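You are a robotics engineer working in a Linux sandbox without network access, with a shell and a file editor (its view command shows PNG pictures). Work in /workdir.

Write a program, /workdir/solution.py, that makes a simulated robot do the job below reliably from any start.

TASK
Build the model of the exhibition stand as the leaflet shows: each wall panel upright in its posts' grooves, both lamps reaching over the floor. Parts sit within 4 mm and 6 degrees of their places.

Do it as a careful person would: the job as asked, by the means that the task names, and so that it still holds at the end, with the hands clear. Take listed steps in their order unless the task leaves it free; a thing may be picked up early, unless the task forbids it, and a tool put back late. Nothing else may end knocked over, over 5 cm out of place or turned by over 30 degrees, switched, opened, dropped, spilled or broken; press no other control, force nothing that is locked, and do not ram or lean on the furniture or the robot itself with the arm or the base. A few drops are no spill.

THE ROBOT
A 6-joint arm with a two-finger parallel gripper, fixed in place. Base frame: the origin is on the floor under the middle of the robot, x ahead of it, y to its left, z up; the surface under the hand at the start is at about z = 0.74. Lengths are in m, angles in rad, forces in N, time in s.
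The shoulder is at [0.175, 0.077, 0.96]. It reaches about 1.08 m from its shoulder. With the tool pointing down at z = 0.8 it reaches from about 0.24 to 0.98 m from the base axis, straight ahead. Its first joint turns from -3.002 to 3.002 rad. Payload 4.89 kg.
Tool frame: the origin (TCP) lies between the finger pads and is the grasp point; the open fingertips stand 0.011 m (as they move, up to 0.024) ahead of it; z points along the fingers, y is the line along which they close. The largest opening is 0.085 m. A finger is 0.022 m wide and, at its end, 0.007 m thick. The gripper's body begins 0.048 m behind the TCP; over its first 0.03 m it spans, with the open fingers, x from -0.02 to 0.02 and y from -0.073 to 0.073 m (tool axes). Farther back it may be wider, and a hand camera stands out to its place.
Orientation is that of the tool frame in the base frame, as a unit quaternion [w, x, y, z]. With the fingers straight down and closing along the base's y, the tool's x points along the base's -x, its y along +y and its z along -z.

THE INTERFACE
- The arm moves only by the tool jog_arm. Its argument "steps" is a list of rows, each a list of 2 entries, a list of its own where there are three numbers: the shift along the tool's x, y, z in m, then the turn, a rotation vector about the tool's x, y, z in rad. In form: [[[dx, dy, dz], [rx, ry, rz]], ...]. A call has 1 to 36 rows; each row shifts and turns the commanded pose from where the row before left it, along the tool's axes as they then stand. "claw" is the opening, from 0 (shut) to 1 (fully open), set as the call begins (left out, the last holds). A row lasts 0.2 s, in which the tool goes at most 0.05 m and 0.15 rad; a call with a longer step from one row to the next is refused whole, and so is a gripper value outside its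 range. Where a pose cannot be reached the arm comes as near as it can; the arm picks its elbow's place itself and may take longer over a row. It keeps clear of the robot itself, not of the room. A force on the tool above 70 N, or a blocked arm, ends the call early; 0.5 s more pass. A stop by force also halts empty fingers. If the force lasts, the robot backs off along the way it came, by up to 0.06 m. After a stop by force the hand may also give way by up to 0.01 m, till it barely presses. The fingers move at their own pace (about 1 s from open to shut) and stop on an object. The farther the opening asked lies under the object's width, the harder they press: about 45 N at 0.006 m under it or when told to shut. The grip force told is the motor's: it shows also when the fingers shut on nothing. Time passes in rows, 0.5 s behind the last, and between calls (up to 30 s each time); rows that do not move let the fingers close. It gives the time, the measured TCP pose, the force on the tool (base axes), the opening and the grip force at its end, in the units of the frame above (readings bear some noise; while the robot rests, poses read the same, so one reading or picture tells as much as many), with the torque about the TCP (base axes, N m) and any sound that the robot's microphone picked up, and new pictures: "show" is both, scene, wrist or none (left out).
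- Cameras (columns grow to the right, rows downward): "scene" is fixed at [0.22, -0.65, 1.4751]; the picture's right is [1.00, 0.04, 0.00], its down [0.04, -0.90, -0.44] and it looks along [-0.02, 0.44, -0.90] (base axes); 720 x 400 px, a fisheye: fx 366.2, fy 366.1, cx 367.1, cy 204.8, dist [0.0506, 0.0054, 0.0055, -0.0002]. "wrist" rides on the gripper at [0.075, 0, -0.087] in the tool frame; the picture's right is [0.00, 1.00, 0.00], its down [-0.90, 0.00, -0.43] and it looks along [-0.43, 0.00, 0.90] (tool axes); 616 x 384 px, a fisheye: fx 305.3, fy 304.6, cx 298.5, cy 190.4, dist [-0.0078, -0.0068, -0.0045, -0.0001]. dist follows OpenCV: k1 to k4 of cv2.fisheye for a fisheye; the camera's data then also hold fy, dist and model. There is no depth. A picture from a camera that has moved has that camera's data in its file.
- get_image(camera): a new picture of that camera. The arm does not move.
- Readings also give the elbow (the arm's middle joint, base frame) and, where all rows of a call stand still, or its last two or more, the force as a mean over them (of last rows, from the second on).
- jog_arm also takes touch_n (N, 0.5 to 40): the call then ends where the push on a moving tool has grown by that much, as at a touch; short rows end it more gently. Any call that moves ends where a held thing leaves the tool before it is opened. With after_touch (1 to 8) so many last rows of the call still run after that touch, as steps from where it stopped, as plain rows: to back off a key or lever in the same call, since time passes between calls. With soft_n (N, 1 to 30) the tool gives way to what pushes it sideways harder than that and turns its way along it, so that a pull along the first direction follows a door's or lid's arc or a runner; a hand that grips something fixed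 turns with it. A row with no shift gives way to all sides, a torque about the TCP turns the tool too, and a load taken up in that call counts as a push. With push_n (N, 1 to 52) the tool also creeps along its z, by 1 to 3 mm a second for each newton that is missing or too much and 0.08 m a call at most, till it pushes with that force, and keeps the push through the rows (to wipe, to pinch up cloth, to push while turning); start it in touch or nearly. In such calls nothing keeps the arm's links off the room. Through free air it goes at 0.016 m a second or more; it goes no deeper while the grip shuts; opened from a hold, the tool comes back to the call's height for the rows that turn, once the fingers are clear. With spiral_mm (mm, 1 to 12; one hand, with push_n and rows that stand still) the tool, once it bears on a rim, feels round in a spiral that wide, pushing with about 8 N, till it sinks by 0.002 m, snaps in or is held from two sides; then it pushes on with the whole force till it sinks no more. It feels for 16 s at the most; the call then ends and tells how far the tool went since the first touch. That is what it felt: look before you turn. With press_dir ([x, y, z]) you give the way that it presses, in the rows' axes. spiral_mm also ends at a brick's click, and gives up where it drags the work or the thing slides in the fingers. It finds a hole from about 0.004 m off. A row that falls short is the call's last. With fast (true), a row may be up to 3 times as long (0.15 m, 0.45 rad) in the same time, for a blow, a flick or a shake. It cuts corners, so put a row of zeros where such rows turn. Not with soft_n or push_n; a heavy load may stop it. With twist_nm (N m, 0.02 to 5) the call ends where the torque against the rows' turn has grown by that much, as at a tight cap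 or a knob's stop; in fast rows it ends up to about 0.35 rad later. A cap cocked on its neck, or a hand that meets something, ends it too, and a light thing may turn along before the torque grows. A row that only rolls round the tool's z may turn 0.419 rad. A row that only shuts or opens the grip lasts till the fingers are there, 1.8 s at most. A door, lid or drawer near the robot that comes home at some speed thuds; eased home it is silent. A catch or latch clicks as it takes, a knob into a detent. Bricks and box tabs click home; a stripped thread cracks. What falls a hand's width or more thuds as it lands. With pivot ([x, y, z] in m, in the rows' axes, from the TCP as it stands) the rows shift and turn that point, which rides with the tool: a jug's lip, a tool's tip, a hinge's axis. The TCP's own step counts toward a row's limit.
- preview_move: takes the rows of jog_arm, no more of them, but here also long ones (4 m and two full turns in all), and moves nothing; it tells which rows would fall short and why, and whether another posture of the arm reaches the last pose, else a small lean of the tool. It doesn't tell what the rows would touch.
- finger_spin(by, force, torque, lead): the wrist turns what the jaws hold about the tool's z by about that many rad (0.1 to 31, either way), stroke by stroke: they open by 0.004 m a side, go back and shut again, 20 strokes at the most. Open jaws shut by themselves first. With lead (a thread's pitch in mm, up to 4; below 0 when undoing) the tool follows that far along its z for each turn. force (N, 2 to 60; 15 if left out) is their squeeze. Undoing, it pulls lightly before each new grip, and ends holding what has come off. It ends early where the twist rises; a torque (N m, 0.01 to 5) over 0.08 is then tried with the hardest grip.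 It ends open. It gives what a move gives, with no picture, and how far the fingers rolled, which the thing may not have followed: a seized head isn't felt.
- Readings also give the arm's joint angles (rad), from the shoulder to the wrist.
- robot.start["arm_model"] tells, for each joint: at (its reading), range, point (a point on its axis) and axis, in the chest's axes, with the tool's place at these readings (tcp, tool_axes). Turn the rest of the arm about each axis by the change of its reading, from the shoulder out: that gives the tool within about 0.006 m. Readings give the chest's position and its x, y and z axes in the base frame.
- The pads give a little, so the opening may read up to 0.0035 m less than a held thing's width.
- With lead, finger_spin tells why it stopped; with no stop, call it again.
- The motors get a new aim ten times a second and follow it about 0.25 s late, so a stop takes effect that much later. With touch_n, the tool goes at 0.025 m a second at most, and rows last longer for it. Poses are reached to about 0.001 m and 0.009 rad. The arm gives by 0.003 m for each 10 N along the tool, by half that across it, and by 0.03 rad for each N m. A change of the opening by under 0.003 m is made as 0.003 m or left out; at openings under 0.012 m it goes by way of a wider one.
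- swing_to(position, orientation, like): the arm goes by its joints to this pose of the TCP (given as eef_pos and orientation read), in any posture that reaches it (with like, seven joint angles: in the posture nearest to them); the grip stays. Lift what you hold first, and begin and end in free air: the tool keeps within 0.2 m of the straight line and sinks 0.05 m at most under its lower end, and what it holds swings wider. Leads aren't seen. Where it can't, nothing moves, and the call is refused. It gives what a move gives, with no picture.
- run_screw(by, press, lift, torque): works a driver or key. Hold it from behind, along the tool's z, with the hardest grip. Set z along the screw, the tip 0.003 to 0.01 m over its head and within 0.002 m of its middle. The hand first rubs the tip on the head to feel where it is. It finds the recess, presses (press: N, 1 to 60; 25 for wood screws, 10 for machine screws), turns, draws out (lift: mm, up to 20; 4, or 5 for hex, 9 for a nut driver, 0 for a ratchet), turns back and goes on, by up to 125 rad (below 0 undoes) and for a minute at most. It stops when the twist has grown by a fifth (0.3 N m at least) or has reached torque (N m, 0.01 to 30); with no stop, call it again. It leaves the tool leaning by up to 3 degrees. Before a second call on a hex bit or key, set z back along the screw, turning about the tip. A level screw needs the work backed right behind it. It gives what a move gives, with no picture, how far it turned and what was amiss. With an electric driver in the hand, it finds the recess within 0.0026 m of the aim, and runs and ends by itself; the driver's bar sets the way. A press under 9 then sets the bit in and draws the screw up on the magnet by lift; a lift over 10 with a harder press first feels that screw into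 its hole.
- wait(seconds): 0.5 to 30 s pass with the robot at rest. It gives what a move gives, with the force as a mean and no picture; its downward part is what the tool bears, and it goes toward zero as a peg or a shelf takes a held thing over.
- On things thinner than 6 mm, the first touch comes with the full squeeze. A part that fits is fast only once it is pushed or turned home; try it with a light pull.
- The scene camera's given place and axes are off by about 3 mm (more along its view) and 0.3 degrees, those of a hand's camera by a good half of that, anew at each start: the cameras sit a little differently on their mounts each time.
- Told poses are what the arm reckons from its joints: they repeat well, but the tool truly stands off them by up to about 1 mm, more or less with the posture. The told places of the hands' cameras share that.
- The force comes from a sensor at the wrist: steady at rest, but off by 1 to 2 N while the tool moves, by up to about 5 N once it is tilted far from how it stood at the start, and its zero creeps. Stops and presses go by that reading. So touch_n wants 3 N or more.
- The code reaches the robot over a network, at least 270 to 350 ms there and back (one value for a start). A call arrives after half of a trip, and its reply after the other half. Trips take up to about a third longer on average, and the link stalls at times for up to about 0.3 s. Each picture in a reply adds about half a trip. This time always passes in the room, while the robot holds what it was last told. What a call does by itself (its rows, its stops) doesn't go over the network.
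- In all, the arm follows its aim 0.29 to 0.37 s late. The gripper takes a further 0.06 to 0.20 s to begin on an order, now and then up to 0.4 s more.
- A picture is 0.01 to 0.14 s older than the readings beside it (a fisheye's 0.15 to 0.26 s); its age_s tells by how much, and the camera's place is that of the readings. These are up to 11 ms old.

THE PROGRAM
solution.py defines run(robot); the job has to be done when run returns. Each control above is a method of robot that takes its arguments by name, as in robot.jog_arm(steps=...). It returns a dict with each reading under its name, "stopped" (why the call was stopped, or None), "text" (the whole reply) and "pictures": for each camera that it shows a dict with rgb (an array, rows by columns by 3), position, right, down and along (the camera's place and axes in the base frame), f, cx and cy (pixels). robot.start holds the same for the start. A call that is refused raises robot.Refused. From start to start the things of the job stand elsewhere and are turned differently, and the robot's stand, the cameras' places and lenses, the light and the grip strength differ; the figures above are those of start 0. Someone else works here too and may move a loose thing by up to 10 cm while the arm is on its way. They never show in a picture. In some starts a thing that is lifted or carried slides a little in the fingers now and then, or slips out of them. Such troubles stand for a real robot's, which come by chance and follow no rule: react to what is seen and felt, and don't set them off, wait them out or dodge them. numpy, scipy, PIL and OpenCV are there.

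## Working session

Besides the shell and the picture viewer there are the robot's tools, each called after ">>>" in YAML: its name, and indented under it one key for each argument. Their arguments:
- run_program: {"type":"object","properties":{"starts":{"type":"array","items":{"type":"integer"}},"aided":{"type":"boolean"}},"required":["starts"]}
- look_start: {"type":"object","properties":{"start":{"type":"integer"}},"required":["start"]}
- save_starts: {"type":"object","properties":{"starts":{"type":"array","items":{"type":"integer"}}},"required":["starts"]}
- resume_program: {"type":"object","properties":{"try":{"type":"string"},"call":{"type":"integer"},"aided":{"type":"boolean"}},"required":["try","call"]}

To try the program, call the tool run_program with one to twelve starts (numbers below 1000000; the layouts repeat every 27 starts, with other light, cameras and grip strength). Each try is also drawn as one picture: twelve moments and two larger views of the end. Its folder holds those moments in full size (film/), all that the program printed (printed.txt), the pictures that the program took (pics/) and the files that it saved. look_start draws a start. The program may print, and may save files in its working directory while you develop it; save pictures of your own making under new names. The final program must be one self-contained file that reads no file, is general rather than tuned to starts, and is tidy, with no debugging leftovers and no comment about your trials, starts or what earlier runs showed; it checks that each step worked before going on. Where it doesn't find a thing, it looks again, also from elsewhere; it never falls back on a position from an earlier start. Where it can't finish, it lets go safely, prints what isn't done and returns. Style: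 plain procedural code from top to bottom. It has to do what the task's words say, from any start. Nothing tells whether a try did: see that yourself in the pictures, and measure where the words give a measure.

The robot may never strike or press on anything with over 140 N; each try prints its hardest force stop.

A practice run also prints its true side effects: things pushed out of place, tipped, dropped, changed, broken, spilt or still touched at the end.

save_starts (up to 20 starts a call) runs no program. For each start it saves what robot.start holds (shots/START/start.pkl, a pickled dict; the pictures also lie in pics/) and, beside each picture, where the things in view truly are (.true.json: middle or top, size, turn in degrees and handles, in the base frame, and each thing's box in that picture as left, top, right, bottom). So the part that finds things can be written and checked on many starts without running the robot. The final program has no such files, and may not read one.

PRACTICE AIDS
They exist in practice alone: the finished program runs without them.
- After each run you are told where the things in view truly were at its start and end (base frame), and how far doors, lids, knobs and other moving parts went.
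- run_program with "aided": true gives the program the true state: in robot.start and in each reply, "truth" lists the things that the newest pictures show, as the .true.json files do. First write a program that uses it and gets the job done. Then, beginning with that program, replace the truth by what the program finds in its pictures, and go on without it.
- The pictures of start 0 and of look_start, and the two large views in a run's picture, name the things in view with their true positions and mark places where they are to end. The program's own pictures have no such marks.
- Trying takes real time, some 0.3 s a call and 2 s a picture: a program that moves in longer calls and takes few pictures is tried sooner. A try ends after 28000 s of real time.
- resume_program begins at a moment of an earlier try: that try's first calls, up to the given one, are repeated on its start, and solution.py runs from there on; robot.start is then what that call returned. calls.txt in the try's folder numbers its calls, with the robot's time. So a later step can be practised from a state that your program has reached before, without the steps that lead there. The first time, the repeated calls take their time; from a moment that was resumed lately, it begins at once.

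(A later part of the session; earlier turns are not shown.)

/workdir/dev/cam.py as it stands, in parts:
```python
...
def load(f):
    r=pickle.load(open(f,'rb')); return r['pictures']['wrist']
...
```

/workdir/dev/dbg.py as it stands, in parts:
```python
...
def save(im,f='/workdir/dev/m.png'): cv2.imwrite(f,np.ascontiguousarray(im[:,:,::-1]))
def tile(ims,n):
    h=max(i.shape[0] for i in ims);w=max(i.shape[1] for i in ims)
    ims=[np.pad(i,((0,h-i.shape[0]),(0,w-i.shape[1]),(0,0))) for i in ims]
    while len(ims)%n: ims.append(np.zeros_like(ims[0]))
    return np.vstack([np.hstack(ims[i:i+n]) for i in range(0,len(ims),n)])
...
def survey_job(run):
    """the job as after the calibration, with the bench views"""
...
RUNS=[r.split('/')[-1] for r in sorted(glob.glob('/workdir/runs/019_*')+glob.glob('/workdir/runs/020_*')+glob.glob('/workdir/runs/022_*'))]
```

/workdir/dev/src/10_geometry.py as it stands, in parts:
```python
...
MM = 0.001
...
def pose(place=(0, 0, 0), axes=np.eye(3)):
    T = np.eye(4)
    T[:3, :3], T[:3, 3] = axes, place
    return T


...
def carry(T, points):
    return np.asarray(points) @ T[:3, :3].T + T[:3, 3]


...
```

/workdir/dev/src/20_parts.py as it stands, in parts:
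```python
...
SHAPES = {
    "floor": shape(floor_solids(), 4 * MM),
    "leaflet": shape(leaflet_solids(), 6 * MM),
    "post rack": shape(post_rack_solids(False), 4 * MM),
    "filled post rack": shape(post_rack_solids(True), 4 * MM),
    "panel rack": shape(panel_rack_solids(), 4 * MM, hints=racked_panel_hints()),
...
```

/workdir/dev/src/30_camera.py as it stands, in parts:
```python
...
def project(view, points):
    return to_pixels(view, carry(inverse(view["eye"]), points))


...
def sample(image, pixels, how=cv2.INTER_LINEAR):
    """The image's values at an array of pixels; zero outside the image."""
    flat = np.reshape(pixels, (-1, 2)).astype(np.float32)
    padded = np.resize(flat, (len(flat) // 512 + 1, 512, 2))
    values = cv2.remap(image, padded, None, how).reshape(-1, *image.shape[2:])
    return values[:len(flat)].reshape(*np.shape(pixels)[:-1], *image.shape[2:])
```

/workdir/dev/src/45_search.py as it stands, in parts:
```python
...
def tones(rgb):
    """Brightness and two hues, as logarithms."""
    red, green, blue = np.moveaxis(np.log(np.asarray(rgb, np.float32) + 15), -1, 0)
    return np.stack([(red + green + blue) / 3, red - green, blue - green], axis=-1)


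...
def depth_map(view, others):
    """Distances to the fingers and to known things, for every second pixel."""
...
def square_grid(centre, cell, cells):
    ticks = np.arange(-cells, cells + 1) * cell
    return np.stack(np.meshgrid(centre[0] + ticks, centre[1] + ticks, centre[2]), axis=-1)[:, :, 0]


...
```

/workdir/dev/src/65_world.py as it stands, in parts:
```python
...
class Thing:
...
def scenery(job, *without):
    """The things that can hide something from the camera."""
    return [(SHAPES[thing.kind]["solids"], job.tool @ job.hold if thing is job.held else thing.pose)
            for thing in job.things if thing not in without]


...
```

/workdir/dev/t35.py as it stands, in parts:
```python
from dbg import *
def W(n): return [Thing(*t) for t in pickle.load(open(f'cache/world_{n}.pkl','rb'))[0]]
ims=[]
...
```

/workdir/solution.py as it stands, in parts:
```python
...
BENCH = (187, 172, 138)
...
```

View /workdir/dev/m.png

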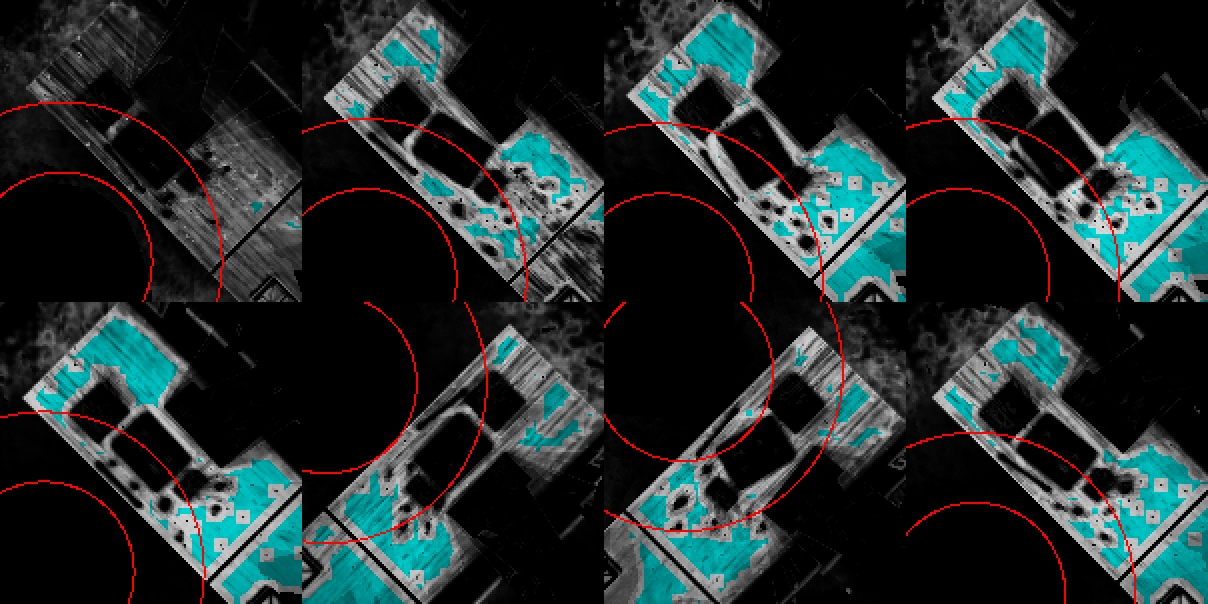

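```bash
cd /workdir/dev; cat > t41.py <<'EOF'
from dbg import *
import dbg
ims=[]
for run in ['019_start1','022_start225','020_start202','022_start218','022_start222','020_start205','019_start0','022_start206']:
    job,V=survey_job(run); job.things=job.true; job.floor=job.things[0]
    g=square_grid(job.floor.pose[:3,3],.005,120)
    tot=cnt=0
    for v in V:
        d=depth_map(v,scenery(job)); p=project(v,g); w=sample(d,p/2,cv2.INTER_NEAREST)>np.linalg.norm(g-v['eye'][:3,3],axis=-1)
        tot=tot+w[...,None]*sample(v['rgb'],p)*v['gain']; cnt=cnt+w
    M=tot/(cnt[...,None]+1e-6); t=tones(M)
    near=(np.linalg.norm(g-job.floor.pose[:3,3],axis=-1)<.2)&(cnt>0)
    ref=np.median(t[near],0); print(run,ref-tones(BENCH))
    ims.append(np.clip(M,0,255).astype(np.uint8)[::-1])
    ok=(np.abs(t-ref)<(.35,.1,.12)).all(-1); im=np.zeros_like(ims[-1]); im[ok]=255; im[cnt==0]=(0,0,200); ims.append(im[::-1])
save(tile(ims,6))
EOF
python3 t41.py
```

```text
019_start1 [-0.31    0.0346 -0.0363]
022_start225 [-0.1424  0.0169 -0.0221]
020_start202 [-0.1125  0.0155 -0.0142]
022_start218 [-0.2511  0.0094 -0.0097]
022_start222 [-0.1873  0.0189 -0.0046]
020_start205 [-0.2072  0.0282 -0.0232]
019_start0 [-0.1362  0.0241 -0.0186]
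022_start206 [-0.1655  0.0079 -0.023 ]
```

View /workdir/dev/m.png

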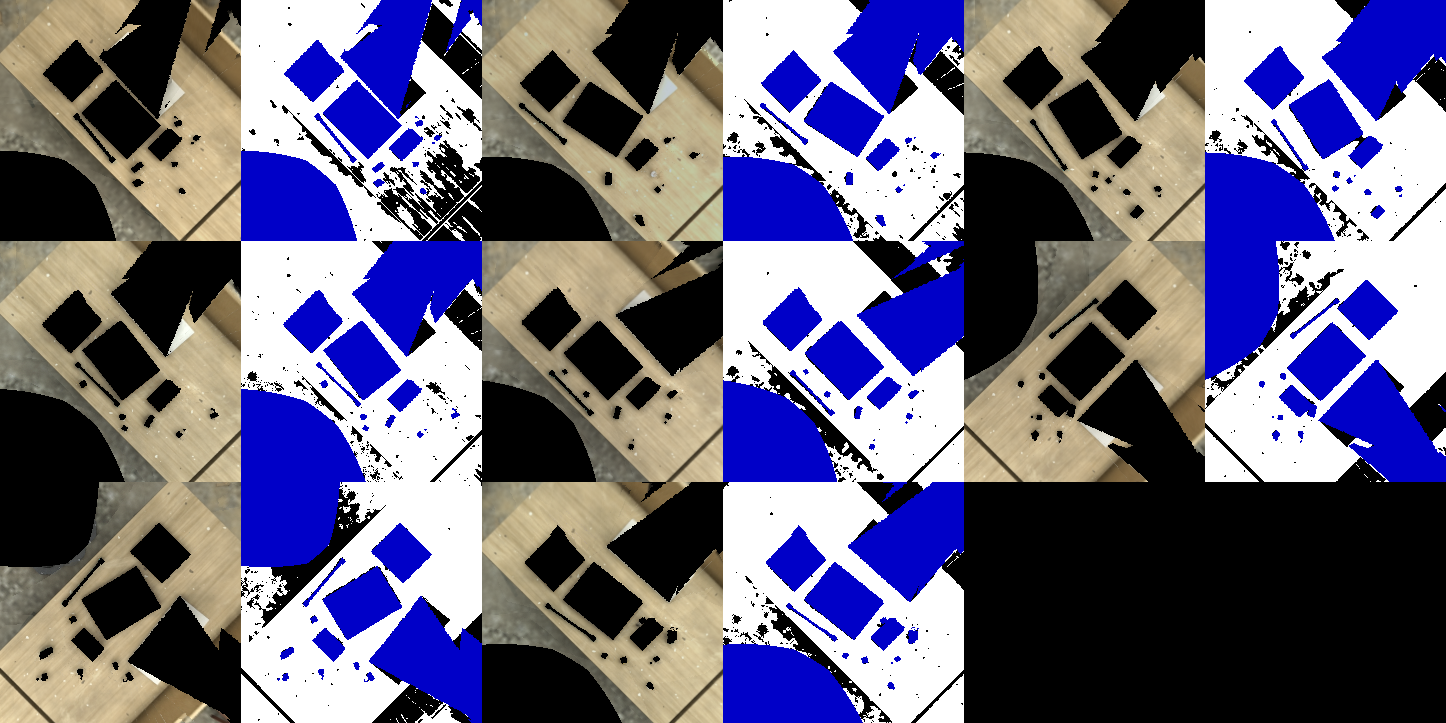

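```bash
cd /workdir/dev; cat > src/77_bench.py <<'EOF'


def map_bench(job, views):
    """Notes where the bench is: where the views show a colour as warm as round the floor, or a thing stands."""
    grid = square_grid(job.floor.pose[:3, 3], 4 * MM, 160)
    total, count = 0, 1e-6
    for view in views:
        pixels, distance = project(view, grid), np.linalg.norm(grid - view["eye"][:3, 3], axis=-1)
        shown = sample(depth_map(view, scenery(job)), pixels / 2, cv2.INTER_NEAREST) > distance
        total, count = total + shown[..., None] * sample(view["rgb"], pixels) * job.gain, count + shown
    light, red, blue = np.moveaxis(tones(total / count[..., None]), -1, 0)
    near = (np.linalg.norm(grid - job.floor.pose[:3, 3], axis=-1) < 0.22) & (count > 0.5)
    bench = (red - blue > np.median((red - blue)[near]) - 0.07) & (light > np.median(light[near]) - 0.3)
    for thing in job.things:
        if thing.kind != "leaflet":
            footprint = (carry(thing.pose, SHAPES[thing.kind]["corners"]) - grid[0, 0])[:, :2] / (4 * MM)
            bench = cv2.fillConvexPoly(np.uint8(bench), cv2.convexHull(np.int32(footprint.round())), 1)
    bench = cv2.erode(cv2.medianBlur(bench, 7), np.ones((7, 7)), borderValue=0)
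    job.bench = SimpleNamespace(mask=bench, corner=grid[0, 0], spots=grid[::3, ::3][bench[::3, ::3] > 0])


def on_bench(job, points):
    return sample(job.bench.mask, (points - job.bench.corner)[:, :2] / (4 * MM), cv2.INTER_NEAREST).all()
EOF
cat > t41.py <<'EOF'
from dbg import *
import dbg
ims=[]
for run in RUNS:
    job,V=survey_job(run); n=int(run.split('start')[1])%27
    job.things=[Thing(*t) for t in pickle.load(open(f'cache/world_{n}.pkl','rb'))[0]]; job.floor=job.things[0]
    map_bench(job,V); pickle.dump(job.bench,open(f'cache/bench_{n}.pkl','wb'))
    g=square_grid(job.floor.pose[:3,3],.004,160)
    im=np.repeat(job.bench.mask[...,None]*255,3,2)
    r=np.linalg.norm(g[...,:2]-job.arm['foot'][:2],axis=-1); im[(abs(r-.8)<.003)]=(255,0,0)
    for t in job.things:
        if t.kind!='leaflet': cv2.polylines(im,[cv2.convexHull(np.int32(((carry(t.pose,SHAPES[t.kind]['corners'])-g[0,0])[:,:2]/.004).round()))],True,(0,0,255))
    im=np.ascontiguousarray(im[::-1][30:-30,30:-30]); cv2.putText(im,str(n),(5,20),0,.7,(255,0,255),2); ims.append(im)
save(tile(ims,6))
EOF
python3 t41.py
```

```text
(no output)
```

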